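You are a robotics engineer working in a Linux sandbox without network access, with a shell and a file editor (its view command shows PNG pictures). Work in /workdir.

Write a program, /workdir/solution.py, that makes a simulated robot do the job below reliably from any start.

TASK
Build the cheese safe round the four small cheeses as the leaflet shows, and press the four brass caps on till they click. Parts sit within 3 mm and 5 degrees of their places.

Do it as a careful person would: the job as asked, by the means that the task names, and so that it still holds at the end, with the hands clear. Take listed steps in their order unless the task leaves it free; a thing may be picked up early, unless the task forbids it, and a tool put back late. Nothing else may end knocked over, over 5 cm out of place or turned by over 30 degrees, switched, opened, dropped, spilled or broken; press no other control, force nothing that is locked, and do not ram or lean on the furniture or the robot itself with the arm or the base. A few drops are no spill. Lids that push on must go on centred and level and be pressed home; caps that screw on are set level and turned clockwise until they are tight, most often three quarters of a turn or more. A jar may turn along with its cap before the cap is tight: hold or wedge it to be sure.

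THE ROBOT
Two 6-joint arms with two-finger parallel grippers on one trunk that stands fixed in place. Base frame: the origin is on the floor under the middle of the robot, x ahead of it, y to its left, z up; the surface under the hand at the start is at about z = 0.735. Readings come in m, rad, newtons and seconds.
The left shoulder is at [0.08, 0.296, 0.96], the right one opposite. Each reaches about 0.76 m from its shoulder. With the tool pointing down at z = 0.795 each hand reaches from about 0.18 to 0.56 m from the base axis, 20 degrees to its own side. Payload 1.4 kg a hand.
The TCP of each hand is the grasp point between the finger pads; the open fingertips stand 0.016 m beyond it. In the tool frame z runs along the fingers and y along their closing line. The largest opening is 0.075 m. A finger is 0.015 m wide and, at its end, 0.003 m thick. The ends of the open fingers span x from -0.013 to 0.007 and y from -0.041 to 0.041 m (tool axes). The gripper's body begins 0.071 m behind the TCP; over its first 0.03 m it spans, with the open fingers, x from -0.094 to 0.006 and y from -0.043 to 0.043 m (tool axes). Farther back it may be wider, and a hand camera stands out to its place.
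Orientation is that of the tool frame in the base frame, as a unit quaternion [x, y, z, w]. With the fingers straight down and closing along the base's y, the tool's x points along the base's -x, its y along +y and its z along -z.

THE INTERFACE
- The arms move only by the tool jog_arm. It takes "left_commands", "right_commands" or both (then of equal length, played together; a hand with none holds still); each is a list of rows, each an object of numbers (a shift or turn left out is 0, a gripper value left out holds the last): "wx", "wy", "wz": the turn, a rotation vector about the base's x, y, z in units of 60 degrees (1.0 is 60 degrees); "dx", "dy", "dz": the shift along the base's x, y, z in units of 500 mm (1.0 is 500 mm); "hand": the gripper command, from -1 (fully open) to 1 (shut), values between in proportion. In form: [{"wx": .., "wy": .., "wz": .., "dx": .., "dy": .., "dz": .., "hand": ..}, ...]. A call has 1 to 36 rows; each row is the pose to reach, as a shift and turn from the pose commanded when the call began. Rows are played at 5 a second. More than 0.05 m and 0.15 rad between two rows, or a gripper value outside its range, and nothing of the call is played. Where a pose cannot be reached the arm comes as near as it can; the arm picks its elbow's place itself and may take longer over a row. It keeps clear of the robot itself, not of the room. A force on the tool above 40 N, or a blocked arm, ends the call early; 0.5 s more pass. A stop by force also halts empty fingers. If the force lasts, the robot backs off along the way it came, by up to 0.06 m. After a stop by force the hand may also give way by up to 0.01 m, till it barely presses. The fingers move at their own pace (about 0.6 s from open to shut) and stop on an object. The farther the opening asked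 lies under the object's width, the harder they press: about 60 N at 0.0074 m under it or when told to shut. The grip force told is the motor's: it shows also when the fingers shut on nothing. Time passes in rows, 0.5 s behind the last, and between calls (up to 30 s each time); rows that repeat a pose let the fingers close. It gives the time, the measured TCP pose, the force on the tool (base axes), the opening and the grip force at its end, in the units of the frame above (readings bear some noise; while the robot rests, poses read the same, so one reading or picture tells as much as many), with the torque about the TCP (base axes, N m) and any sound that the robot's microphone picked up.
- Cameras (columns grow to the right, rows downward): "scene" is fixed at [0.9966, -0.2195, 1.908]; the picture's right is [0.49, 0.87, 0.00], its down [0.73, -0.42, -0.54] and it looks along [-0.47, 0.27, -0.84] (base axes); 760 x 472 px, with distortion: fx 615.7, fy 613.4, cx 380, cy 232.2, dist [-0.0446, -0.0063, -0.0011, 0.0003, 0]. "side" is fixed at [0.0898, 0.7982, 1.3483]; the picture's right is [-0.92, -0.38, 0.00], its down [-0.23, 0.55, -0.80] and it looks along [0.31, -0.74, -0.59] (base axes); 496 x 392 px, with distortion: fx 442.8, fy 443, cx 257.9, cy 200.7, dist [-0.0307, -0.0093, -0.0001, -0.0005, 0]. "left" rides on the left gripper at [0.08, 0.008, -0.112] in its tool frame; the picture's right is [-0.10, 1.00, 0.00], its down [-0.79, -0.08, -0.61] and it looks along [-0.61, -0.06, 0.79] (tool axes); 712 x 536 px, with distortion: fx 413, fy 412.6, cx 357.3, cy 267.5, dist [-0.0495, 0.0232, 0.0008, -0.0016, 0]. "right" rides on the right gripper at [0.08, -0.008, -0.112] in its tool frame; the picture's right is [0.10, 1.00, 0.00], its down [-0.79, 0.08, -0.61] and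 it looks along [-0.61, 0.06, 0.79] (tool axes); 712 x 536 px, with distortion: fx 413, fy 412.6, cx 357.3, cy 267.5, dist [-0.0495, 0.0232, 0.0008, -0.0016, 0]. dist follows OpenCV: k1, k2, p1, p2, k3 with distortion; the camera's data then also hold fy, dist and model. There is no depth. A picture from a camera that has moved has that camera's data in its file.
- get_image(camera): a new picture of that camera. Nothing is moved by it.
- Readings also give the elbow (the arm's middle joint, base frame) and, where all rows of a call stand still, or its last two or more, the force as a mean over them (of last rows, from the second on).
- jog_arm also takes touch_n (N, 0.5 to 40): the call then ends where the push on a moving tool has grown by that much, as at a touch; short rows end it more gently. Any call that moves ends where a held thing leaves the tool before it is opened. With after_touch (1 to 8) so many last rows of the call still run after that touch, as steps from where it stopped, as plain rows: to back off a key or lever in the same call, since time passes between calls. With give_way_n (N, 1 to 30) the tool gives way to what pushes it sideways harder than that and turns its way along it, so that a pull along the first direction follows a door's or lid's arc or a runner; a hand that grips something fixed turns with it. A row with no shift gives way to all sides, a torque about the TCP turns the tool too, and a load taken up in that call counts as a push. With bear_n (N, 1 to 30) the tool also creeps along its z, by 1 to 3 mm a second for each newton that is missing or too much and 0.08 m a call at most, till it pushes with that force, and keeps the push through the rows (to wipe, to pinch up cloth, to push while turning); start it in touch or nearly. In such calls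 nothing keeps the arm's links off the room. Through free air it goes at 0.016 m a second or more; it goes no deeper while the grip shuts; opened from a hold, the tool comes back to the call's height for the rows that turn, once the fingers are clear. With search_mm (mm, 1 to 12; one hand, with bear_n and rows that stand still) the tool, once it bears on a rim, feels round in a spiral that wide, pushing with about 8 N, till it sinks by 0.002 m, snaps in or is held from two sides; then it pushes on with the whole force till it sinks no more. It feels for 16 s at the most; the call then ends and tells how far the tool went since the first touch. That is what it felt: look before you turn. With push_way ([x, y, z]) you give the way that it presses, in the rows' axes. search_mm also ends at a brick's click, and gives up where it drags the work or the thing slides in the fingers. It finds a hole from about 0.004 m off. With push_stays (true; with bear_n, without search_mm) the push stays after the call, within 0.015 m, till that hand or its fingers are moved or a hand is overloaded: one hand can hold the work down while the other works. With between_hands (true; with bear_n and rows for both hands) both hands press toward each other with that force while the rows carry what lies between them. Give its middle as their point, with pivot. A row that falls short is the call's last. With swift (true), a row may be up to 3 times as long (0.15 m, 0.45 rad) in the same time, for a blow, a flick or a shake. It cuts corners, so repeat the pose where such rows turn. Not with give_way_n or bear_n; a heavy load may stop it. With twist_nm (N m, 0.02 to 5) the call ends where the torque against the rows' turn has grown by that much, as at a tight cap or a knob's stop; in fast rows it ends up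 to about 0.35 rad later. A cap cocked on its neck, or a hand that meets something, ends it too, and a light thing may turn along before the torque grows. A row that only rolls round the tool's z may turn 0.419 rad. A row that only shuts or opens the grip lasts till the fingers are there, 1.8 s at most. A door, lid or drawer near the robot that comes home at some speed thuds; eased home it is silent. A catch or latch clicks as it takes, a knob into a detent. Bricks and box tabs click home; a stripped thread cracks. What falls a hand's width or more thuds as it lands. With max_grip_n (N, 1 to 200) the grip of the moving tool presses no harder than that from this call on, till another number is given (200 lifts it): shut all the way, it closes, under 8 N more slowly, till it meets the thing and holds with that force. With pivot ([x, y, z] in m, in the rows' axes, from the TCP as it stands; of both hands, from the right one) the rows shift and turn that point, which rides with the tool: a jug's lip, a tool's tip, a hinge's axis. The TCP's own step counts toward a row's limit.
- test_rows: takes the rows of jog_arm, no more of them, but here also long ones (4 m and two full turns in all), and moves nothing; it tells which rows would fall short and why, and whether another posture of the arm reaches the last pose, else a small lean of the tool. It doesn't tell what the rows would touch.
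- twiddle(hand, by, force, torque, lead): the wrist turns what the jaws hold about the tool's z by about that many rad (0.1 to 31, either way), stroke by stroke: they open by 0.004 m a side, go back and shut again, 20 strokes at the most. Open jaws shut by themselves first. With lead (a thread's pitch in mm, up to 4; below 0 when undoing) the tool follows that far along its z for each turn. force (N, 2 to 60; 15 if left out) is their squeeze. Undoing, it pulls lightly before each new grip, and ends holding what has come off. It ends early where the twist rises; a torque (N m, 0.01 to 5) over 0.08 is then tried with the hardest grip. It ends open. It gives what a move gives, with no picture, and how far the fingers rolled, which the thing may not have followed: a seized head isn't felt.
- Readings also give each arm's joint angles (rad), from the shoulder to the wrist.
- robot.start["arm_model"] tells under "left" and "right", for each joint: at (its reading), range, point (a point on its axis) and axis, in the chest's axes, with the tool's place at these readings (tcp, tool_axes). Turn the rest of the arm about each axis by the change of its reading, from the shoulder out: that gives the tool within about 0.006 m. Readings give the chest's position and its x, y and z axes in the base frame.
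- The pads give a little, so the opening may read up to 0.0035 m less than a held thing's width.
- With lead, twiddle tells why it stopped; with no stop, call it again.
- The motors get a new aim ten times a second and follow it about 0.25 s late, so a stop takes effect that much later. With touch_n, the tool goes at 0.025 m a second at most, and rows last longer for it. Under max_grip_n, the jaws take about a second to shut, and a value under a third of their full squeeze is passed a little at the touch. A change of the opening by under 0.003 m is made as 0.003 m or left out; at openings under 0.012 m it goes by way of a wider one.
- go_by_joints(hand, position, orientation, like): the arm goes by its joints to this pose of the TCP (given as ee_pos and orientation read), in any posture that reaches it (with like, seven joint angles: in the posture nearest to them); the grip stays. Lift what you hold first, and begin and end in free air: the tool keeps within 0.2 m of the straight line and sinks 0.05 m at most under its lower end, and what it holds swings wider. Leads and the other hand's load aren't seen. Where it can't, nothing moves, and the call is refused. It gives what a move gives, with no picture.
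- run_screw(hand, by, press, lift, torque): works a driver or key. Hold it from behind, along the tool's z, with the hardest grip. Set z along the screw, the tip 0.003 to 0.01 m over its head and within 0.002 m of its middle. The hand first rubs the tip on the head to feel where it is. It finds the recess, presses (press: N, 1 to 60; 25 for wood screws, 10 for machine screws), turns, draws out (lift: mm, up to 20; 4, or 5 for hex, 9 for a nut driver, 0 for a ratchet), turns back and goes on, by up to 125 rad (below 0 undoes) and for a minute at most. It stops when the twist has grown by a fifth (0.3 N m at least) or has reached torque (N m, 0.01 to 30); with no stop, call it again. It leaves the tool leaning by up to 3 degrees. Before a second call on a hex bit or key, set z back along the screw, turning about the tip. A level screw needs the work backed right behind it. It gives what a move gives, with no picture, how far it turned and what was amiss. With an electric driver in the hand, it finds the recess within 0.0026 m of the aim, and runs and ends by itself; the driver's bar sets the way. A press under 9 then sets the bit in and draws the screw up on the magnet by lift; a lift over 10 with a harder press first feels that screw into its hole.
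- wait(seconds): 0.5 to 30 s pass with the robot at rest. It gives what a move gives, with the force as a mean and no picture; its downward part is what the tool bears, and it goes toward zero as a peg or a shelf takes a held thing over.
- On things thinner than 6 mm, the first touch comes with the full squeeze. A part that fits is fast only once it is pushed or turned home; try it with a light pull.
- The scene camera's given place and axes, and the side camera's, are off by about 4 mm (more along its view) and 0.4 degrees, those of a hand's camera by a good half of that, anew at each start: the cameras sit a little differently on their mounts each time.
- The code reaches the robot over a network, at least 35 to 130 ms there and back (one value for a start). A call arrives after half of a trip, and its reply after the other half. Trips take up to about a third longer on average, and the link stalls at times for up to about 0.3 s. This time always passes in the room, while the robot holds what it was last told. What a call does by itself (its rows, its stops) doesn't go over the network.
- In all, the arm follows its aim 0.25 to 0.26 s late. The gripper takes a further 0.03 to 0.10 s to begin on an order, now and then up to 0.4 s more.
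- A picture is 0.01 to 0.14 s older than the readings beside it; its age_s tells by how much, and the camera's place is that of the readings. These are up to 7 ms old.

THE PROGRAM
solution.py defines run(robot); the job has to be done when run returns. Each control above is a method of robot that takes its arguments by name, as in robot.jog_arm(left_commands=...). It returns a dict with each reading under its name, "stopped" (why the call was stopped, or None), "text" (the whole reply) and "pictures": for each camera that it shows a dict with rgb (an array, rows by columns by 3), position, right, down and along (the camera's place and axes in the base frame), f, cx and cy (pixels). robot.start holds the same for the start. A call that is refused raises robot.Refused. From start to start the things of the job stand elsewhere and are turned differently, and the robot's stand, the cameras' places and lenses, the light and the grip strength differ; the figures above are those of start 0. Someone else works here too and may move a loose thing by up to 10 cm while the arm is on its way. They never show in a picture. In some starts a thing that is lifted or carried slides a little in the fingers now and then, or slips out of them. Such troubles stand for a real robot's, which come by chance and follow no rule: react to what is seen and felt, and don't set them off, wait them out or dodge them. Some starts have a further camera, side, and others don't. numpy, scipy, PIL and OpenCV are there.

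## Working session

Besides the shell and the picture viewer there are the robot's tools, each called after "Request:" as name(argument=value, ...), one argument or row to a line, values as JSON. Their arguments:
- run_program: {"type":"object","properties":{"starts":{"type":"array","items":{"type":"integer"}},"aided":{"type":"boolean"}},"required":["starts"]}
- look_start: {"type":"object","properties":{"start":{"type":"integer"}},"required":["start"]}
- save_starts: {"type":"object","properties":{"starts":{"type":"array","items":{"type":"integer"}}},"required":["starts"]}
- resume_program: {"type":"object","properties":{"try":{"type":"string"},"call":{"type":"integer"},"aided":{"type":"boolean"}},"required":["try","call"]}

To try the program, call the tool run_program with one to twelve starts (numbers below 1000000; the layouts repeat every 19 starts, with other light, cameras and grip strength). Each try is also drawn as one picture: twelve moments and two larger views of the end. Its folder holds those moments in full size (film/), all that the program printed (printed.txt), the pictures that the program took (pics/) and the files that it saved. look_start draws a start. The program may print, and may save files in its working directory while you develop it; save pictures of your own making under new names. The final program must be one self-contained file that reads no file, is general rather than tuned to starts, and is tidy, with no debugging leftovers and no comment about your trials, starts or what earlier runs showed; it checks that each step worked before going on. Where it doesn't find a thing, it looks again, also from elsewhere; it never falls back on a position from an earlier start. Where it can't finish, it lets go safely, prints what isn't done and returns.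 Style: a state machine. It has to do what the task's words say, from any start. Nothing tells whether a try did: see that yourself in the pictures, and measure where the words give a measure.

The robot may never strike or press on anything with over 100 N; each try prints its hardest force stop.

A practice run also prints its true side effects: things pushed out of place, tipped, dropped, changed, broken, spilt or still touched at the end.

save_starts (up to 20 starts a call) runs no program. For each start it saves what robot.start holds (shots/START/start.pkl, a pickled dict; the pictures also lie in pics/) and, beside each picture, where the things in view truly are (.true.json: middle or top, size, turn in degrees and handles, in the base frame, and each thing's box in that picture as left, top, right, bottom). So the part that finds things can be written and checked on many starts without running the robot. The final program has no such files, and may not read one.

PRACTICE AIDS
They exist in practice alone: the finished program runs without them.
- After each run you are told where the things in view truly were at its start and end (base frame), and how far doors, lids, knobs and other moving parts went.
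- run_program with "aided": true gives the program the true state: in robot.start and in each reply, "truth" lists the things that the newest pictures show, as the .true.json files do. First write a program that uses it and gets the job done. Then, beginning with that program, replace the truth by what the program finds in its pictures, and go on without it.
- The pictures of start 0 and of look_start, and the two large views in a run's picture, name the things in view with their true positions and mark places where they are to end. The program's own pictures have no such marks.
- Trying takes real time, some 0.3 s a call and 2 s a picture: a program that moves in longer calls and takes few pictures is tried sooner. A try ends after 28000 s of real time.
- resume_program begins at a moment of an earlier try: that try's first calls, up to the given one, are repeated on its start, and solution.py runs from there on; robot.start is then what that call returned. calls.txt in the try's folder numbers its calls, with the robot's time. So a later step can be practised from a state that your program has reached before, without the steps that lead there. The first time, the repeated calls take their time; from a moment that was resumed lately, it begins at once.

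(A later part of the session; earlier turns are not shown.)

Request:
run_program(
  starts=[59,60,64,65,66,69,71,74,75],
  aided=true,
)

```text
start 59: the program ran to its end; ended at 1568 s after 836 calls; force stops 0; side effects: none; picture: runs/038_start59/film.png
truly, at the start (base frame, m): marble base middle [0.481, 0.113, 0.749], turned -84.0 degrees; grooved post middle [0.578, 0.414, 0.815], turned -90.0 degrees; grooved post middle [0.579, 0.362, 0.815], turned -90.0 degrees; grooved post middle [0.579, 0.31, 0.815], turned -90.0 degrees; grooved post middle [0.579, 0.258, 0.815], turned -90.0 degrees; slatted rack middle [0.583, -0.072, 0.759], turned -86.0 degrees; small round cheese middle [0.629, 0.196, 0.748], turned 81.0 degrees; small round cheese middle [0.29, 0.213, 0.752], turned 36.0 degrees; small round cheese middle [0.33, 0.062, 0.756], turned 50.0 degrees; small round cheese middle [0.326, -0.088, 0.748], turned -2.0 degrees; mesh panel middle [0.353, 0.338, 0.794], turned -90.0 degrees; mesh panel middle [0.403, 0.338, 0.794], turned -90.0 degrees; mesh panel middle [0.453, 0.338, 0.794], turned -90.0 degrees; mesh panel middle [0.503, 0.338, 0.794], turned -90.0 degrees; green roof middle [0.398, -0.249, 0.759], turned -16.0 degrees; brass acorn cap middle [0.28, -0.028, 0.744], turned -12.0 degrees
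truly, at the end (base frame, m): marble base middle [0.481, 0.113, 0.749], turned -84.0 degrees; grooved post middle [0.543, 0.19, 0.821], turned -174.0 degrees; grooved post middle [0.403, 0.175, 0.821], turned -84.0 degrees; grooved post middle [0.419, 0.036, 0.821], turned -174.0 degrees; grooved post middle [0.558, 0.051, 0.821], turned -84.0 degrees; slatted rack middle [0.481, 0.114, 0.781], turned -83.0 degrees; small round cheese middle [0.454, 0.081, 0.78], turned -61.0 degrees; small round cheese middle [0.446, 0.141, 0.78], turned 87.0 degrees; small round cheese middle [0.513, 0.088, 0.78], turned 102.0 degrees; small round cheese middle [0.507, 0.148, 0.78], turned -69.0 degrees; mesh panel middle [0.489, 0.044, 0.817], turned -173.0 degrees; mesh panel middle [0.411, 0.105, 0.817], turned -83.0 degrees; mesh panel middle [0.55, 0.12, 0.817], turned 96.0 degrees; mesh panel middle [0.473, 0.183, 0.817], turned -174.0 degrees; green roof middle [0.481, 0.114, 0.898], turned 6.0 degrees; brass acorn cap middle [0.419, 0.036, 0.897], turned 141.0 degrees
T 464 the panel sits askew
T 573 the panel sits askew
The cheese safe is built.
836 calls 175 s cpu

start 60: the program ran to its end; ended at 1389 s after 752 calls; force stops 0; side effects: none; picture: runs/038_start60/film.png
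truly, at the start (base frame, m): marble base middle [0.482, 0.047, 0.749], turned -90.0 degrees; grooved post middle [0.613, 0.35, 0.815], turned -93.0 degrees; grooved post middle [0.611, 0.298, 0.815], turned -93.0 degrees; grooved post middle [0.608, 0.246, 0.815], turned -93.0 degrees; grooved post middle [0.606, 0.194, 0.815], turned -93.0 degrees; slatted rack middle [0.571, -0.136, 0.759], turned -90.0 degrees; small round cheese middle [0.353, 0.105, 0.756], turned -151.0 degrees; small round cheese middle [0.44, 0.175, 0.748], turned -174.0 degrees; small round cheese middle [0.305, 0.174, 0.756], turned 83.0 degrees; small round cheese middle [0.33, -0.058, 0.756], turned 120.0 degrees; mesh panel middle [0.333, 0.287, 0.794], turned -90.0 degrees; mesh panel middle [0.383, 0.287, 0.794], turned -90.0 degrees; mesh panel middle [0.433, 0.287, 0.794], turned -90.0 degrees; mesh panel middle [0.483, 0.287, 0.794], turned -90.0 degrees; green roof middle [0.408, -0.308, 0.759], turned 89.0 degrees; brass acorn cap middle [0.36, -0.129, 0.744], turned 23.0 degrees
truly, at the end (base frame, m): marble base middle [0.482, 0.047, 0.749], turned -90.0 degrees; grooved post middle [0.552, 0.117, 0.821], turned -180.0 degrees; grooved post middle [0.412, 0.117, 0.821], turned -90.0 degrees; grooved post middle [0.412, -0.023, 0.821], turned -90.0 degrees; grooved post middle [0.552, -0.023, 0.821], turned -91.0 degrees; slatted rack middle [0.482, 0.047, 0.781], turned -91.0 degrees; small round cheese middle [0.453, 0.078, 0.78], turned 176.0 degrees; small round cheese middle [0.452, 0.017, 0.78], turned 138.0 degrees; small round cheese middle [0.513, 0.077, 0.78], turned -81.0 degrees; small round cheese middle [0.513, 0.016, 0.78], turned 135.0 degrees; mesh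 panel middle [0.552, 0.047, 0.817], turned -90.0 degrees; mesh panel middle [0.482, 0.117, 0.817], turned 180.0 degrees; mesh panel middle [0.412, 0.047, 0.817], turned -90.0 degrees; mesh panel middle [0.482, -0.023, 0.817], turned 180.0 degrees; green roof middle [0.482, 0.047, 0.897], turned 90.0 degrees; brass acorn cap middle [0.552, -0.023, 0.897], turned -165.0 degrees
T 467 the panel rests on a post
The cheese safe is built.
752 calls 167 s cpu

start 64: the program ran to its end; ended at 2115 s after 1097 calls; force stops 1, the hardest at 40 N; side effects: none; picture: runs/038_start64/film.png
truly, at the start (base frame, m): marble base middle [0.484, 0.112, 0.749], turned -88.0 degrees; grooved post middle [0.611, 0.403, 0.815], turned -97.0 degrees; grooved post middle [0.604, 0.352, 0.815], turned -97.0 degrees; grooved post middle [0.598, 0.3, 0.815], turned -97.0 degrees; grooved post middle [0.591, 0.249, 0.815], turned -97.0 degrees; slatted rack middle [0.591, -0.087, 0.759], turned 176.0 degrees; small round cheese middle [0.286, 0.198, 0.748], turned -15.0 degrees; small round cheese middle [0.342, 0.092, 0.756], turned -21.0 degrees; small round cheese middle [0.342, 0.022, 0.756], turned 49.0 degrees; small round cheese middle [0.414, -0.049, 0.748], turned -64.0 degrees; mesh panel middle [0.34, 0.336, 0.794], turned -91.0 degrees; mesh panel middle [0.39, 0.335, 0.794], turned -91.0 degrees; mesh panel middle [0.44, 0.334, 0.794], turned -91.0 degrees; mesh panel middle [0.49, 0.334, 0.794], turned -91.0 degrees; green roof middle [0.4, -0.229, 0.759], turned -85.0 degrees; brass acorn cap middle [0.752, -0.213, 0.744], turned -3.0 degrees
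truly, at the end (base frame, m): marble base middle [0.484, 0.112, 0.749], turned -88.0 degrees; grooved post middle [0.551, 0.185, 0.821], turned -178.0 degrees; grooved post middle [0.416, 0.04, 0.821], turned -88.0 degrees; grooved post middle [0.411, 0.18, 0.821], turned -88.0 degrees; grooved post middle [0.556, 0.045, 0.821], turned -88.0 degrees; slatted rack middle [0.484, 0.112, 0.781], turned -179.0 degrees; small round cheese middle [0.453, 0.142, 0.78], turned -15.0 degrees; small round cheese middle [0.515, 0.082, 0.78], turned -6.0 degrees; small round cheese middle [0.513, 0.144, 0.78], turned -22.0 degrees; small round cheese middle [0.454, 0.082, 0.78], turned -35.0 degrees; mesh panel middle [0.554, 0.115, 0.817], turned -88.0 degrees; mesh panel middle [0.48, 0.182, 0.817], turned -178.0 degrees; mesh panel middle [0.414, 0.109, 0.817], turned 92.0 degrees; mesh panel middle [0.485, 0.042, 0.817], turned -178.0 degrees; green roof middle [0.483, 0.113, 0.898], turned -88.0 degrees; brass acorn cap middle [0.556, 0.045, 0.897], turned -81.0 degrees
T 353 the panel rests on a post
T 389 the panel did not go down
T 409 the panel is caught on something
T 544 the panel rests on a post
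T 582 the panel sits askew
T 617 the panel rests on a post
T 641 stopped in row 5 (right hand): the force on the tool passed 
T 710 the panel sits askew
T 830 the roof did not go down
The cheese safe is built.
1097 calls 231 s cpu

start 65: the program ran to its end; ended at 1691 s after 900 calls; force stops 0; side effects: none; picture: runs/038_start65/film.png
truly, at the start (base frame, m): marble base middle [0.497, 0.056, 0.749], turned 94.0 degrees; grooved post middle [0.568, 0.346, 0.815], turned -91.0 degrees; grooved post middle [0.567, 0.294, 0.815], turned -91.0 degrees; grooved post middle [0.565, 0.242, 0.815], turned -91.0 degrees; grooved post middle [0.564, 0.19, 0.815], turned -91.0 degrees; slatted rack middle [0.592, -0.167, 0.759], turned -100.0 degrees; small round cheese middle [0.343, 0.164, 0.756], turned -96.0 degrees; small round cheese middle [0.335, 0.094, 0.756], turned -26.0 degrees; small round cheese middle [0.363, 0.021, 0.753], turned -117.0 degrees; small round cheese middle [0.303, -0.076, 0.753], turned 149.0 degrees; mesh panel middle [0.314, 0.289, 0.794], turned -89.0 degrees; mesh panel middle [0.364, 0.29, 0.794], turned -89.0 degrees; mesh panel middle [0.414, 0.291, 0.794], turned -89.0 degrees; mesh panel middle [0.464, 0.292, 0.794], turned -89.0 degrees; green roof middle [0.399, -0.273, 0.759], turned -10.0 degrees; brass acorn cap middle [0.663, -0.016, 0.744], turned 51.0 degrees
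truly, at the end (base frame, m): marble base middle [0.497, 0.056, 0.749], turned 94.0 degrees; grooved post middle [0.431, -0.018, 0.821], turned -86.0 degrees; grooved post middle [0.562, 0.131, 0.821], turned -86.0 degrees; grooved post middle [0.422, 0.122, 0.821], turned -86.0 degrees; grooved post middle [0.571, -0.009, 0.821], turned -87.0 degrees; slatted rack middle [0.497, 0.057, 0.781], turned -87.0 degrees; small round cheese middle [0.465, 0.085, 0.78], turned 0.0 degrees; small round cheese middle [0.529, 0.03, 0.78], turned -22.0 degrees; small round cheese middle [0.526, 0.088, 0.78], turned -55.0 degrees; small round cheese middle [0.469, 0.025, 0.78], turned 96.0 degrees; mesh panel middle [0.566, 0.06, 0.817], turned 94.0 degrees; mesh panel middle [0.427, 0.051, 0.817], turned -86.0 degrees; mesh panel middle [0.492, 0.126, 0.817], turned 3.0 degrees; green roof middle [0.497, 0.057, 0.898], turned 4.0 degrees; brass acorn cap middle [0.571, -0.009, 0.897], turned 160.0 degrees; brass acorn cap middle [0.431, -0.019, 0.897], turned 131.0 degrees
T 534 the panel sits askew
The cheese safe is built.
900 calls 202 s cpu

start 66: the program ran to its end; ended at 1425 s after 777 calls; force stops 0; side effects: none; picture: runs/038_start66/film.png
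truly, at the start (base frame, m): marble base middle [0.487, 0.122, 0.749], turned -89.0 degrees; grooved post middle [0.575, 0.415, 0.815], turned -90.0 degrees; grooved post middle [0.575, 0.363, 0.815], turned -90.0 degrees; grooved post middle [0.575, 0.311, 0.815], turned -90.0 degrees; grooved post middle [0.575, 0.259, 0.815], turned -90.0 degrees; slatted rack middle [0.589, -0.059, 0.759], turned -106.0 degrees; small round cheese middle [0.319, 0.192, 0.756], turned -87.0 degrees; small round cheese middle [0.344, 0.124, 0.756], turned 120.0 degrees; small round cheese middle [0.326, 0.053, 0.756], turned 53.0 degrees; small round cheese middle [0.315, -0.02, 0.756], turned 108.0 degrees; mesh panel middle [0.353, 0.319, 0.794], turned -90.0 degrees; mesh panel middle [0.403, 0.32, 0.794], turned -90.0 degrees; mesh panel middle [0.453, 0.32, 0.794], turned -90.0 degrees; mesh panel middle [0.503, 0.32, 0.794], turned -90.0 degrees; green roof middle [0.407, -0.167, 0.759], turned -2.0 degrees; brass acorn cap middle [0.481, -0.023, 0.744], turned 19.0 degrees
truly, at the end (base frame, m): marble base middle [0.487, 0.122, 0.749], turned -89.0 degrees; grooved post middle [0.557, 0.192, 0.821], turned -89.0 degrees; grooved post middle [0.416, 0.191, 0.821], turned -90.0 degrees; grooved post middle [0.418, 0.051, 0.821], turned -90.0 degrees; grooved post middle [0.559, 0.052, 0.821], turned -90.0 degrees; slatted rack middle [0.487, 0.122, 0.781], turned -89.0 degrees; small round cheese middle [0.519, 0.093, 0.78], turned -55.0 degrees; small round cheese middle [0.457, 0.092, 0.78], turned 84.0 degrees; small round cheese middle [0.517, 0.153, 0.78], turned 53.0 degrees; small round cheese middle [0.457, 0.153, 0.78], turned 155.0 degrees; mesh panel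 middle [0.558, 0.122, 0.817], turned -89.0 degrees; mesh panel middle [0.488, 0.052, 0.817], turned 1.0 degrees; mesh panel middle [0.417, 0.121, 0.817], turned -89.0 degrees; mesh panel middle [0.486, 0.192, 0.817], turned -180.0 degrees; green roof middle [0.488, 0.121, 0.897], turned 1.0 degrees; brass acorn cap middle [0.559, 0.052, 0.897], turned -124.0 degrees
T 161 the cheese did not go down
T 649 the cap did not click
T 665 the cap did not click
T 682 the cap did not click
T 698 the cap did not click
Not done: 1 x cap
777 calls 164 s cpu

start 69: the program ran to its end; ended at 1552 s after 785 calls; force stops 0; side effects: none; picture: runs/038_start69/film.png
truly, at the start (base frame, m): marble base middle [0.436, 0.056, 0.749], turned -89.0 degrees; grooved post middle [0.547, 0.356, 0.815], turned -91.0 degrees; grooved post middle [0.545, 0.304, 0.815], turned -91.0 degrees; grooved post middle [0.544, 0.252, 0.815], turned -91.0 degrees; grooved post middle [0.543, 0.2, 0.815], turned -91.0 degrees; slatted rack middle [0.539, -0.139, 0.759], turned -173.0 degrees; small round cheese middle [0.265, 0.16, 0.756], turned 165.0 degrees; small round cheese middle [0.417, -0.105, 0.748], turned 165.0 degrees; small round cheese middle [0.243, -0.126, 0.748], turned -82.0 degrees; small round cheese middle [0.28, -0.058, 0.756], turned 120.0 degrees; mesh panel middle [0.278, 0.279, 0.794], turned -86.0 degrees; mesh panel middle [0.328, 0.282, 0.794], turned -86.0 degrees; mesh panel middle [0.378, 0.286, 0.794], turned -86.0 degrees; mesh panel middle [0.428, 0.289, 0.794], turned -86.0 degrees; green roof middle [0.321, -0.26, 0.759], turned 173.0 degrees; brass acorn cap middle [0.33, -0.12, 0.744], turned 76.0 degrees
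truly, at the end (base frame, m): marble base middle [0.436, 0.056, 0.749], turned -89.0 degrees; grooved post middle [0.505, 0.128, 0.821], turned -89.0 degrees; grooved post middle [0.508, -0.012, 0.821], turned -89.0 degrees; grooved post middle [0.368, -0.016, 0.821], turned -179.0 degrees; grooved post middle [0.364, 0.125, 0.821], turned -89.0 degrees; slatted rack middle [0.437, 0.056, 0.781], turned -178.0 degrees; small round cheese middle [0.468, 0.026, 0.78], turned -148.0 degrees; small round cheese middle [0.406, 0.086, 0.78], turned -101.0 degrees; small round cheese middle [0.466, 0.086, 0.78], turned 21.0 degrees; small round cheese middle [0.409, 0.025, 0.78], turned -54.0 degrees; mesh panel middle [0.434, 0.126, 0.817], turned 1.0 degrees; mesh panel middle [0.367, 0.055, 0.817], turned -88.0 degrees; mesh panel middle [0.439, -0.014, 0.817], turned 1.0 degrees; mesh panel middle [0.507, 0.058, 0.817], turned -88.0 degrees; green roof middle [0.437, 0.057, 0.897], turned -179.0 degrees; brass acorn cap middle [0.368, -0.016, 0.897], turned -134.0 degrees
T 168 stopped in row 7 (left hand): the held thing left the tool; 
T 734 missed the cap
Not done: 1 x cap
785 calls 189 s cpu

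start 71: the program ran to its end; ended at 2441 s after 1227 calls; force stops 0; side effects: none; picture: runs/038_start71/film.png
truly, at the start (base frame, m): marble base middle [0.42, 0.149, 0.749], turned -93.0 degrees; grooved post middle [0.534, 0.454, 0.815], turned -80.0 degrees; grooved post middle [0.544, 0.403, 0.815], turned -80.0 degrees; grooved post middle [0.553, 0.351, 0.815], turned -80.0 degrees; grooved post middle [0.563, 0.3, 0.815], turned -80.0 degrees; slatted rack middle [0.583, -0.197, 0.759], turned -8.0 degrees; small round cheese middle [0.268, 0.259, 0.756], turned -87.0 degrees; small round cheese middle [0.277, -0.035, 0.748], turned 162.0 degrees; small round cheese middle [0.516, -0.029, 0.748], turned 136.0 degrees; small round cheese middle [0.274, 0.094, 0.756], turned 136.0 degrees; mesh panel middle [0.289, 0.386, 0.794], turned -90.0 degrees; mesh panel middle [0.339, 0.386, 0.794], turned -90.0 degrees; mesh panel middle [0.389, 0.387, 0.794], turned -90.0 degrees; mesh panel middle [0.439, 0.387, 0.794], turned -90.0 degrees; green roof middle [0.329, -0.183, 0.759], turned -95.0 degrees; brass acorn cap middle [0.572, 0.243, 0.744], turned 69.0 degrees
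truly, at the end (base frame, m): marble base middle [0.42, 0.149, 0.749], turned -93.0 degrees; grooved post middle [0.346, 0.083, 0.821], turned 86.0 degrees; grooved post middle [0.486, 0.075, 0.821], turned 177.0 degrees; grooved post middle [0.494, 0.215, 0.821], turned 87.0 degrees; grooved post middle [0.354, 0.223, 0.821], turned -93.0 degrees; slatted rack middle [0.42, 0.149, 0.781], turned -4.0 degrees; small round cheese middle [0.392, 0.181, 0.78], turned -46.0 degrees; small round cheese middle [0.449, 0.117, 0.78], turned 145.0 degrees; small round cheese middle [0.388, 0.121, 0.78], turned 147.0 degrees; small round cheese middle [0.453, 0.177, 0.78], turned -150.0 degrees; mesh panel middle [0.35, 0.153, 0.817], turned 87.0 degrees; mesh panel middle [0.49, 0.145, 0.817], turned -93.0 degrees; mesh panel middle [0.465, 0.37, 0.762], turned -97.0 degrees; mesh panel middle [0.417, 0.079, 0.817], turned 176.0 degrees; green roof middle [0.329, -0.183, 0.759], turned -95.0 degrees; brass acorn cap middle [0.572, 0.243, 0.744], turned 69.0 degrees
T 422 stopped in row 4 (left hand): the held thing left the tool; 
Not done: 1 x panel, 1 x roof, 4 x cap
1227 calls 365 s cpu

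start 74: the program ran to its end; ended at 1541 s after 809 calls; force stops 0; side effects: none; picture: runs/038_start74/film.png
truly, at the start (base frame, m): marble base middle [0.439, 0.068, 0.749], turned -91.0 degrees; grooved post middle [0.551, 0.363, 0.815], turned -91.0 degrees; grooved post middle [0.55, 0.311, 0.815], turned -91.0 degrees; grooved post middle [0.549, 0.259, 0.815], turned -91.0 degrees; grooved post middle [0.548, 0.207, 0.815], turned -91.0 degrees; slatted rack middle [0.504, -0.108, 0.759], turned -84.0 degrees; small round cheese middle [0.606, 0.111, 0.748], turned 159.0 degrees; small round cheese middle [0.235, 0.133, 0.752], turned -168.0 degrees; small round cheese middle [0.398, -0.124, 0.748], turned 144.0 degrees; small round cheese middle [0.259, -0.083, 0.756], turned 117.0 degrees; mesh panel middle [0.274, 0.291, 0.794], turned -94.0 degrees; mesh panel middle [0.324, 0.288, 0.794], turned -94.0 degrees; mesh panel middle [0.374, 0.284, 0.794], turned -94.0 degrees; mesh panel middle [0.424, 0.281, 0.794], turned -94.0 degrees; green roof middle [0.332, -0.291, 0.759], turned 171.0 degrees; brass acorn cap middle [0.6, -0.105, 0.744], turned 157.0 degrees
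truly, at the end (base frame, m): marble base middle [0.439, 0.068, 0.749], turned -91.0 degrees; grooved post middle [0.508, -0.003, 0.821], turned -91.0 degrees; grooved post middle [0.368, -0.001, 0.821], turned -92.0 degrees; grooved post middle [0.51, 0.137, 0.821], turned -90.0 degrees; grooved post middle [0.37, 0.139, 0.821], turned -91.0 degrees; slatted rack middle [0.44, 0.068, 0.781], turned 89.0 degrees; small round cheese middle [0.409, 0.039, 0.78], turned -152.0 degrees; small round cheese middle [0.411, 0.1, 0.78], turned 22.0 degrees; small round cheese middle [0.47, 0.097, 0.78], turned 10.0 degrees; small round cheese middle [0.469, 0.039, 0.78], turned 161.0 degrees; mesh panel middle [0.509, 0.067, 0.817], turned -91.0 degrees; mesh panel middle [0.44, 0.138, 0.817], turned 179.0 degrees; mesh panel middle [0.437, -0.003, 0.817], turned -1.0 degrees; mesh panel middle [0.369, 0.069, 0.817], turned 89.0 degrees; green roof middle [0.44, 0.068, 0.897], turned 179.0 degrees; brass acorn cap middle [0.368, -0.001, 0.897], turned -63.0 degrees
T 152 right hand out of reach, approached as far as the arm can: r
T 346 the panel rests on a post
T 369 the panel rests on a post
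T 389 the panel rests on a post
The cheese safe is built.
809 calls 160 s cpu

start 75: the program ran to its end; ended at 2393 s after 1232 calls; force stops 0; side effects: none; picture: runs/038_start75/film.png
truly, at the start (base frame, m): marble base middle [0.484, 0.037, 0.749], turned -86.0 degrees; grooved post middle [0.61, 0.346, 0.815], turned -87.0 degrees; grooved post middle [0.613, 0.295, 0.815], turned -87.0 degrees; grooved post middle [0.616, 0.243, 0.815], turned -87.0 degrees; grooved post middle [0.62, 0.191, 0.815], turned -87.0 degrees; slatted rack middle [0.573, -0.144, 0.759], turned -100.0 degrees; small round cheese middle [0.33, 0.152, 0.756], turned -90.0 degrees; small round cheese middle [0.33, 0.082, 0.756], turned -20.0 degrees; small round cheese middle [0.33, 0.012, 0.756], turned 50.0 degrees; small round cheese middle [0.451, -0.131, 0.748], turned -35.0 degrees; mesh panel middle [0.324, 0.283, 0.794], turned -92.0 degrees; mesh panel middle [0.374, 0.281, 0.794], turned -92.0 degrees; mesh panel middle [0.424, 0.28, 0.794], turned -92.0 degrees; mesh panel middle [0.474, 0.278, 0.794], turned -92.0 degrees; green roof middle [0.394, -0.28, 0.759], turned 175.0 degrees; brass acorn cap middle [0.319, -0.116, 0.744], turned -88.0 degrees
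truly, at the end (base frame, m): marble base middle [0.484, 0.037, 0.749], turned -86.0 degrees; grooved post middle [0.558, -0.029, 0.821], turned -88.0 degrees; grooved post middle [0.409, 0.103, 0.821], turned -87.0 degrees; grooved post middle [0.549, 0.111, 0.821], turned -175.0 degrees; slatted rack middle [0.484, 0.037, 0.781], turned -87.0 degrees; small round cheese middle [0.453, 0.066, 0.78], turned -68.0 degrees; small round cheese middle [0.456, 0.006, 0.78], turned -32.0 degrees; small round cheese middle [0.514, 0.009, 0.78], turned 66.0 degrees; mesh panel middle [0.413, 0.033, 0.817], turned -86.0 degrees; mesh panel middle [0.479, 0.107, 0.817], turned 4.0 degrees; mesh panel middle [0.554, 0.041, 0.817], turned -87.0 degrees; green roof middle [0.483, 0.037, 0.897], turned -177.0 degrees; brass acorn cap middle [0.418, -0.037, 0.897], turned -78.0 degrees; brass acorn cap middle [0.558, -0.029, 0.897], turned -84.0 degrees; brass acorn cap middle [0.549, 0.111, 0.897], turned 163.0 degrees; brass acorn cap middle [0.409, 0.103, 0.897], turned 159.0 degrees
T 144 stopped in row 7 (left hand): the held thing left the tool; 
T 689 missed the cap
T 763 missed the cap
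T 862 missed the cap
T 886 missed the cap
T 919 missed the cap
T 1038 missed the cap
T 1100 missed the cap
T 1132 missed the cap
The cheese safe is built.
1232 calls 419 s cpu
```

```bash
cd /workdir; cat dev/lg.sh; dev/lg.sh 038_start66 600 790 | cut -c1-230
```

```text
#!/bin/bash
# lg.sh [run] : short log of a run
d=/workdir/runs/$1; [ -d $d ] || d=$(ls -d /workdir/runs/${1}* | tail -1); echo $d
python3 - "$d" "${2:-0}" "${3:-99999}" <<'PY'
import sys,re
for l in open(sys.argv[1]+'/log.txt'):
    m=re.match(r'\[(\d+)\]',l)
    if m and not int(sys.argv[2])<=int(m[1])<=int(sys.argv[3]): continue
    if ' look ' in l: l=re.sub(r' n\d+ s0?([\d.]+) x(\d+) d\S+ r\S+',lambda m:' '+m[1]+('x'+m[2] if int(m[2])>9 else ''),l).replace(' | ',' ')
    print(re.sub(r'  +',' ',l.rstrip())[:170])
PY
tail -4 $d/printed.txt
/workdir/runs/038_start66
[601] look right 0.1s base0 .86 cap2 .89
[603] grasp miss [-0.61 0.76 1.37] opening 16.4 53.6
[605] look right 0.1s base0 .94 cap2 .82
[605] in hand [ 0.93 0.25 0.68 -0.44 0.6 0.23]
[605] == reconsider
[605] reconsider Place [0.41 0.19 0.88] 23 0.005
[605] == carry
[609] look right 0.1s roof0 .87 cap2 1.00
[609] offset [ 3.07 -0.59 39.67 -0.31 0.11 -0.2 ]
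[611] look left 0.1s base0 .78
[611] offset [ 1.35 -0.75 21.53 -0.61 0.16 -0.12]
[612] look right 0.1s roof0 .89 cap2 1.00
[612] offset [ 1.45 -0.83 21.39 -0.61 0.37 0.02]
[612] doubt 0.3273159514511867
[612] == lower
[614] look left 0.1s base0 .75
[614] offset [-0.64 0.1 11.63 0.16 -0.07 0.15]
[615] look right 0.4s roof0 .89 base0 .72 cap2 1.00 base0 .72 base0 .76 base0 .85
[615] offset [ 4.59 7.78 13.25 -1.69 1.98 -0.56]
[615] miss [4.5 7.45 0.01] 2.3
[617] look left 0.0s
[617] offset [-0.23 -0.06 11.6 0.23 0.07 0.12]
[618] look right 0.5s !roof0 .13 base0 .52 cap2 1.00 base0 .49 base0 .68 base0 .63
[618] offset [ 1.44 3.02 12.8 -0.49 0.71 -0.7 ]
[618] miss [1.35 2.73 0.01] 1.8
[621] look left 0.0s
[621] offset [ 0.08 0.35 13.76 0.19 0. -0.01]
[622] look right 0.4s !roof0 .26x16 base0 .69 cap2 .96 base0 .72 base0 .75 base0 .56
[622] offset [ 0.07 0.17 13.37 0.02 0.13 -0.12]
[622] miss [-0.06 -0.22 0.02] 2.4
[623] nod [ 0.23 -0.74 0.04] [-1.56 -5.81 -0.09]
[623] == press_home
[624] press [ 1.49 -0.19 5.31 0.05 -0.18 -0.07] [-0.86 -1.43 -0.57]
[626] look left 0.0s
[626] offset [ 0.82 -0.15 5.28 0.01 -0.16 -0.03]
[627] look right 0.5s !roof0 .18 base0 .64 cap2 .90 base0 .67 base0 .69 base0 .69
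[627] offset [ 0.38 0.04 5.65 -0.02 -0.11 0.08]
[627] == release
[629] == inspect
[630] look left 0.0s
[630] offset [ 0.28 0.25 5.49 -0. 0. 0. ]
[631] look right 0.5s !roof0 .26x12 !base0 .51 cap2 .89 !base0 .48 !base0 .46x17 !base0 .41x20
[631] offset [ 0.72 0.45 2.39 0.06 -0.12 -0.21]
[631] == choose
[631] == clinch
[631] clinch left 0.1523703471004037 0.0
[636] look left 0.1s !roof0 .29 cap2 .86
[638] look left 0.1s !roof0 .23 cap2 .89
[640] grasp miss [ 0.24 -0.9 -0.09] opening 16.8 53.9
[641] clinch 10 [-0.48 0.26 -1.18] [-0.6 -0.13 8.85]
[642] clinch 16 [-0.83 0.55 -1.78] [ 0.15 0.37 15.46]
[643] clinch 22 [-0.99 0.42 -2.46] [ 0.02 0.28 21.53]
[644] clinch 27 [-3.03 1.17 -4.69] [ 0.09 -0.27 24.03]
[645] clinch 32 [-4.12 1.49 -8.24] [ 1.13 -0.37 28.03]
[646] clinch 36 [-4.24 1.47 -9.07] [ 2.17 -0.34 32.42]
[649] TROUBLE the cap did not click
[649] == recover
[649] == choose
[649] == clinch
[649] clinch left 0.3893192244350662 0.0
[652] look left 0.2s !base0 .33x13 !roof0 .42 cap2 .81
[654] look left 0.4s !base0 .31x13 roof0 .65x13 cap2 .71 cap2 .74 cap2 .68 cap2 .85
[656] grasp miss [-1.45 0.1 -2.16] opening 16.9 53.2
[657] clinch 10 [ 2.34 -1.78 -2.81] [-0.62 0.58 8.45]
[658] clinch 16 [ 3.1 -0.98 -3.47] [ 0.52 0.97 13.93]
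[659] clinch 22 [ 2.94 -2.68 -4.26] [ 0.24 1.27 19.28]
[660] clinch 27 [ 1.46 -2.36 -6.15] [ 1.96 0. 25.07]
[661] clinch 32 [ 0.79 -2.22 -9.97] [ 0.74 1.07 27.37]
[662] clinch 36 [ 0.69 -2.38 -10.46] [ 1.65 1.32 31.49]
[665] TROUBLE the cap did not click
[665] == recover
[665] == choose
[665] == clinch
[665] clinch left 0.3121275514619226 10.000000000000012
[668] look left 0.2s !base0 .40 roof0 .62x18 cap2 .34 cap2 .34 cap2 .85x22
[670] look left 0.2s !base0 .42 roof0 .63 cap2 .78
[673] grasp miss [ 0.75 1.07 -0.91] opening 16.5 53.7
[674] clinch 10 [-0.41 -0.36 -1.1 ] [ 0.98 -0.46 9.84]
[675] clinch 16 [-0.91 -0.88 -1.59] [ 1.37 -0.36 15.92]
[676] clinch 22 [-1.27 -1.13 -2.41] [ 0.83 -0.7 21.82]
[677] clinch 27 [-3.16 -0.47 -4.32] [ 1.24 -0.69 25.91]
[678] clinch 32 [-4.59 -1.15 -8.67] [ 0.38 0.06 28.24]
[679] clinch 36 [-4.55 -1.03 -9.42] [ 0.76 -0.12 31.14]
[682] TROUBLE the cap did not click
[682] == recover
[682] == choose
[682] == clinch
[682] clinch left 0.680324553324617 0.0
[685] look left 0.2s !base0 .35 !roof0 .57x27 cap2 .82
[687] look left 0.2s !base0 .34 !roof0 .55 cap2 .73
[689] grasp miss [-0.24 0.41 1.66] opening 16.9 53.9
[690] clinch 10 [-0.59 -1.28 -1.21] [0.08 0.28 9.43]
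[691] clinch 16 [-1.02 -1.36 -1.86] [ 1.48 0.15 15.3 ]
[692] clinch 22 [-0.97 -1.68 -2.66] [-0.34 0.93 20.24]
[693] clinch 27 [-2.25 -0.96 -3.86] [-0.57 -0.28 25.52]
[694] clinch 32 [-3.67 -1.29 -7.88] [ 2.33 -0.9 29.58]
[695] clinch 36 [-4.03 -1.3 -8.9 ] [ 1.55 -0.14 32.99]
[698] TROUBLE the cap did not click
[698] == recover
[698] == choose
[698] move cap right 3.7 [ 0.76 -0.14 0.74] NoneType tilt 60 STROKE [-45. -0. 0.] bank 48.590377890728874
[698] == reach
[701] look right 0.0s
[701] again cap [ 0.75 -0.14 0.74]
[701] found cap [ 0.75 -0.14 0.74] 1.36
[701] reach True True 3.5 0.9
[701] == rake
[704] rake [1.33 0.11 4.15] [-5.4 -1.35 1.77]
[705] raked [-40.51 -2.81 3.61] [ 5.1 1.13 -1.41]
[707] look right 0.0s
[707] found cap [ 0.71 -0.14 0.74] 1.38
[707] == survey
[709] look right 0.0s
[709] again cap [ 0.71 -0.14 0.74]
[709] found cap [ 0.71 -0.14 0.74] 1.46
[709] == survey
[709] == choose
[709] move cap right 5.2 [ 0.72 -0.15 0.74] Station tilt 51 51 [ 0.37 -0.12 0.74] [-10.74 3.49 15.07] 0.001
[709] == reach
[712] look right 0.0s
[712] again cap [ 0.71 -0.14 0.74]
[712] found cap [ 0.71 -0.14 0.74] 1.47
[712] reach True True 2.0 2.1
[712] == grasp
[714] look right 0.0s cap1 .75
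[716] grasp miss [ 1.2 -0.01 2.99] opening 15.7 53.8
[718] look right 0.0s cap1 .91
[718] in hand [ 0.65 0.46 2.89 0.55 4.63 -0.11]
[718] == reconsider
[718] == set_down
[720] look right 0.1s !base0 .36 cap1 .86
[725] look right 0.2s !base0 .35 !roof0 .51x11
[725] found cap [ 0.36 -0.12 0.74] 1.42
[725] == survey
[727] look left 0.0s
[727] again cap [ 0.36 -0.12 0.74]
[727] found cap [ 0.36 -0.12 0.74] 1.57
[727] == survey
[727] == choose
[727] move cap left 2.6 [ 0.37 -0.12 0.74] Place tilt 46 44 [0.55 0.19 0.89] [-7.81 -0. 15.36] 0.005
[727] == reach
[732] look left 0.1s !base0 .38
[732] again cap [ 0.36 -0.12 0.74]
[732] found cap [ 0.36 -0.12 0.74] 1.43
[732] reach True True 1.0 2.4
[732] == grasp
[734] look left 0.1s !base0 .20 cap1 .95
[736] grasp miss [ 0.67 -0.04 -0.1 ] opening 16.6 54.3
[738] look left 0.1s !base0 .32 cap1 .81
[738] in hand [-0.5 0. -0.01 -0.21 -0.37 -0.36]
[738] == reconsider
[738] reconsider Place [0.55 0.19 0.89] 18 0.005
[738] == carry
[741] look left 0.4s !roof0 .19 base0 .42 cap1 1.00 base0 .35 base0 .67 base0 .87
[741] offset [ 4.42 -8.43 42.2 3.27 0.9 0.67]
[744] look right 0.1s roof0 .94 cap1 .75
[744] offset [ 0.83 0.66 29.53 0.45 -0.53 0.09]
[745] look left 0.2s roof0 .88 base0 .80 cap1 .82
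[745] offset [ 0.92 0.48 29.59 0.57 -0.91 -0.35]
[745] doubt 0.18800410934759734
[745] == lower
[747] look right 0.1s roof0 .94 cap1 .73
[747] offset [-0.81 0.38 13.21 0.31 0.13 -0.19]
[748] look left 0.3s roof0 .97 base0 .72 cap1 1.00 base0 .73 base0 1.00
[748] offset [-1.68 1.03 12.93 0.22 -0. -0.21]
[748] miss [-1.65 0.77 -0. ] 1.9
[750] look right 0.2s roof0 .95 cap1 .55 cap1 .55 cap1 .68 cap1 .75
[750] offset [-1.4 -0.23 16.04 0.79 1.38 -0. ]
[751] look left 0.2s roof0 .80 base0 .88 cap1 1.00
[751] offset [-1.16 -0.1 16. 0.4 -0.1 -0.41]
[751] miss [-1.09 -0.73 -0.01] 5.0
[753] look right 0.2s roof0 .94 cap1 .60 cap1 .60 cap1 .58 cap1 .67
[753] offset [ 0.06 0.26 13.12 0.01 -0.07 0.03]
[754] look left 0.2s roof0 .80 base0 .92 cap1 1.00
[754] offset [-0.32 0.3 12.76 -0.09 -0.12 -0.06]
[754] miss [-0.3 0.07 -0. ] 1.8
[755] nod [ 0.18 0.89 -1.15] [-4.8 -0.8 -0.18]
[755] == press_home
[756] press [ 0.03 0.5 4.34 -0.16 0.43 -0.01] [-0.81 0.25 0.07]
[758] look right 0.1s roof0 .81 cap1 .73
[758] offset [ 0.55 0.03 4.14 -0.2 -0.06 -0.04]
[759] look left 0.2s roof0 .73 base0 .84 cap1 1.00
[759] offset [ 0.38 -0.14 3.99 -0.31 0.22 -0.05]
[759] == release
[761] == inspect
[762] look right 0.1s roof0 .95 cap1 .92
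[762] offset [-0.11 -0.53 2.1 -0.21 -0.52 -0.13]
[763] look left 0.2s roof0 .89 base0 .80 cap1 .91
[763] offset [-0.82 -0.37 1.3 0.36 -0.61 0.1 ]
[763] == choose
[763] == clinch
[763] clinch left 1.0525956071963825 19.999999999999993
[767] look left 0.1s roof0 .82 cap1 .91
[769] look left 0.1s roof0 .83 cap1 .86
[771] grasp miss [-0.54 -0.43 1.41] opening 16.6 54.1
[772] clinch 10 [-1.05 -0.02 -2.29] [ 0.11 -0.12 9.77]
[773] HEARD snap
[773] clinch 16 [-1.24 0.2 -4.36] [ 0.73 -0.38 16.04]
[776] == choose
[776] == end
T 682 the cap did not click
T 698 the cap did not click
Not done: 1 x cap
777 calls 164 s cpu
```

View /workdir/runs/038_start66/film.png

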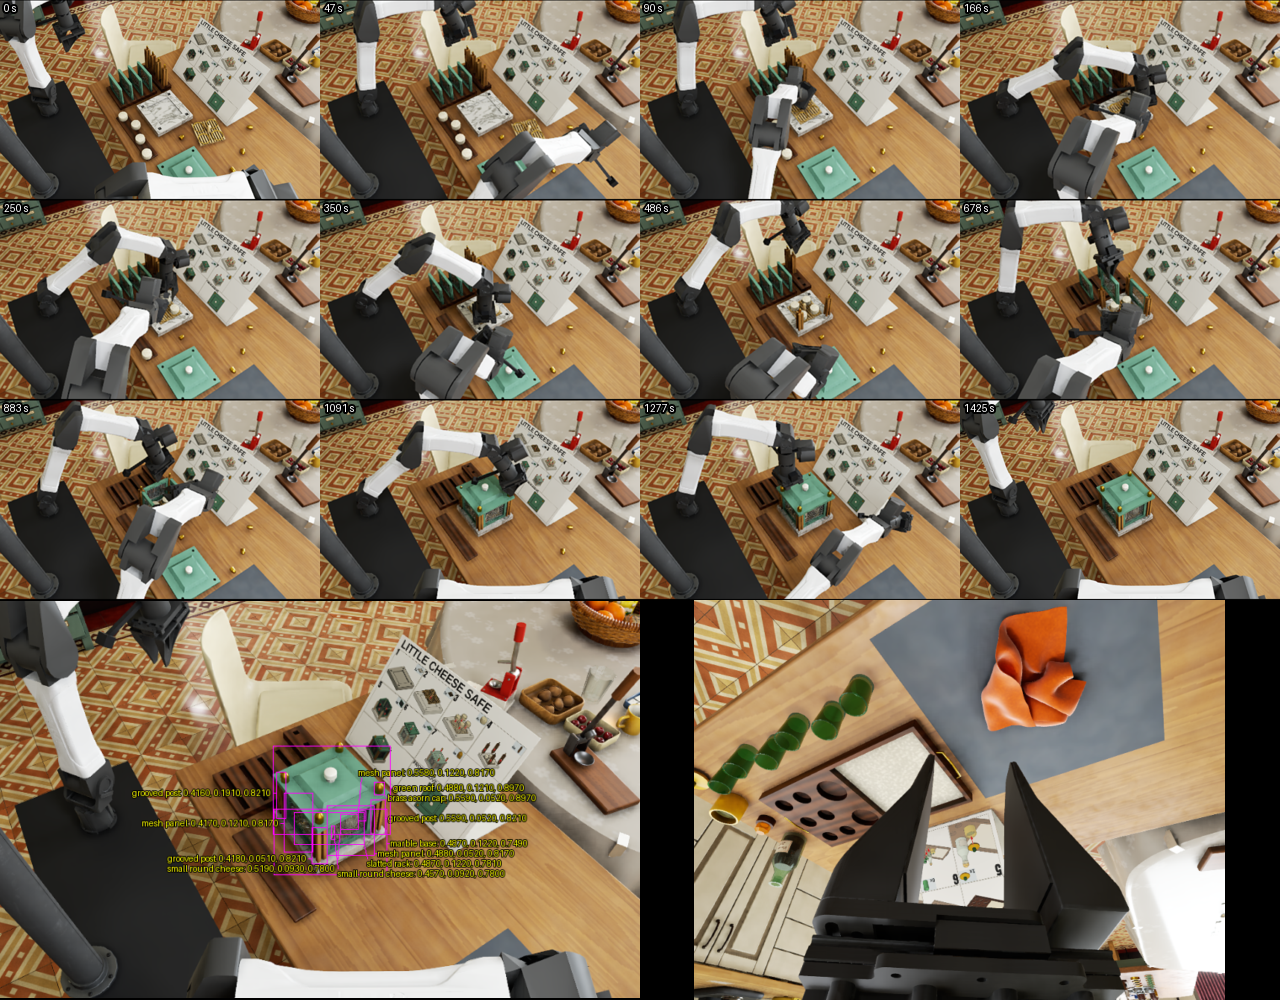

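```bash
cd /workdir; cat dev/show.py; grep -n '^\[61[1-8]\] look' runs/038_start66/log.txt | cut -c1-330; python3 dev/show.py 038_start66 612 615 618 631 638 687
```

```text
import sys,glob,cv2,numpy as np
# show.py RUN n n n ... : sheet of look overlays
d=sorted(glob.glob('/workdir/runs/%s*'%sys.argv[1]),key=lambda s:(s.endswith(sys.argv[1]),s))[-1]; ims=[]
for n in sys.argv[2:]:
    im=cv2.imread('%s/l%04d.jpg'%(d,int(n))); im=cv2.resize(im,(800,602),interpolation=cv2.INTER_AREA); cv2.putText(im,n,(5,20),0,.7,(0,255,255),2); ims.append(im)
c=1 if len(ims)==1 else 2 if len(ims)<5 else 3
while len(ims)%c: ims.append(ims[0]*0)
S=np.vstack([np.hstack(ims[i:i+c]) for i in range(0,len(ims),c)]); s=min(1,1500/S.shape[1])
cv2.imwrite('/workdir/v/a.png',cv2.resize(S,None,fx=s,fy=s,interpolation=cv2.INTER_AREA))
808:[611] look left 0.1s base0 n52 s0.78 x0 d-0.5,0.3,-0.5 r0.1
810:[612] look right 0.1s roof0 n146 s0.89 x0 d-0.1,0.1,-0.0 r0.0 | cap2 n21 s1.00 x0 d-0.0,-0.0,-0.2 r0.3
814:[614] look left 0.1s base0 n52 s0.75 x0 d0.1,0.0,0.0 r0.0
816:[615] look right 0.4s roof0 n107 s0.89 x0 d-0.1,0.3,-0.2 r0.0 | base0 n52 s0.72 x0 d-0.0,-0.0,0.0 r0.0 | cap2 n21 s1.00 x0 d0.0,-0.0,-0.0 r0.1 | base0 n52 s0.72 x0 d-0.0,-0.0,0.0 r0.0 | base0 n55 s0.76 x0 d-0.1,-0.1,0.1 r0.3 | base0 n64 s0.85 x3 d0.9,-2.1,-0.2 r2.8
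819:[617] look left 0.0s 
821:[618] look right 0.5s !roof0 n107 s0.13 x1 d0.2,0.4,-0.9 r0.3 | base0 n51 s0.52 x1 d-0.1,0.9,0.4 r0.2 | cap2 n21 s1.00 x0 d0.0,-0.0,-0.2 r0.2 | base0 n54 s0.49 x1 d0.5,0.8,0.7 r0.1 | base0 n54 s0.68 x3 d0.2,-0.3,-1.3 r1.0 | base0 n55 s0.63 x1 d0.3,-0.3,-0.7 r1.3
```

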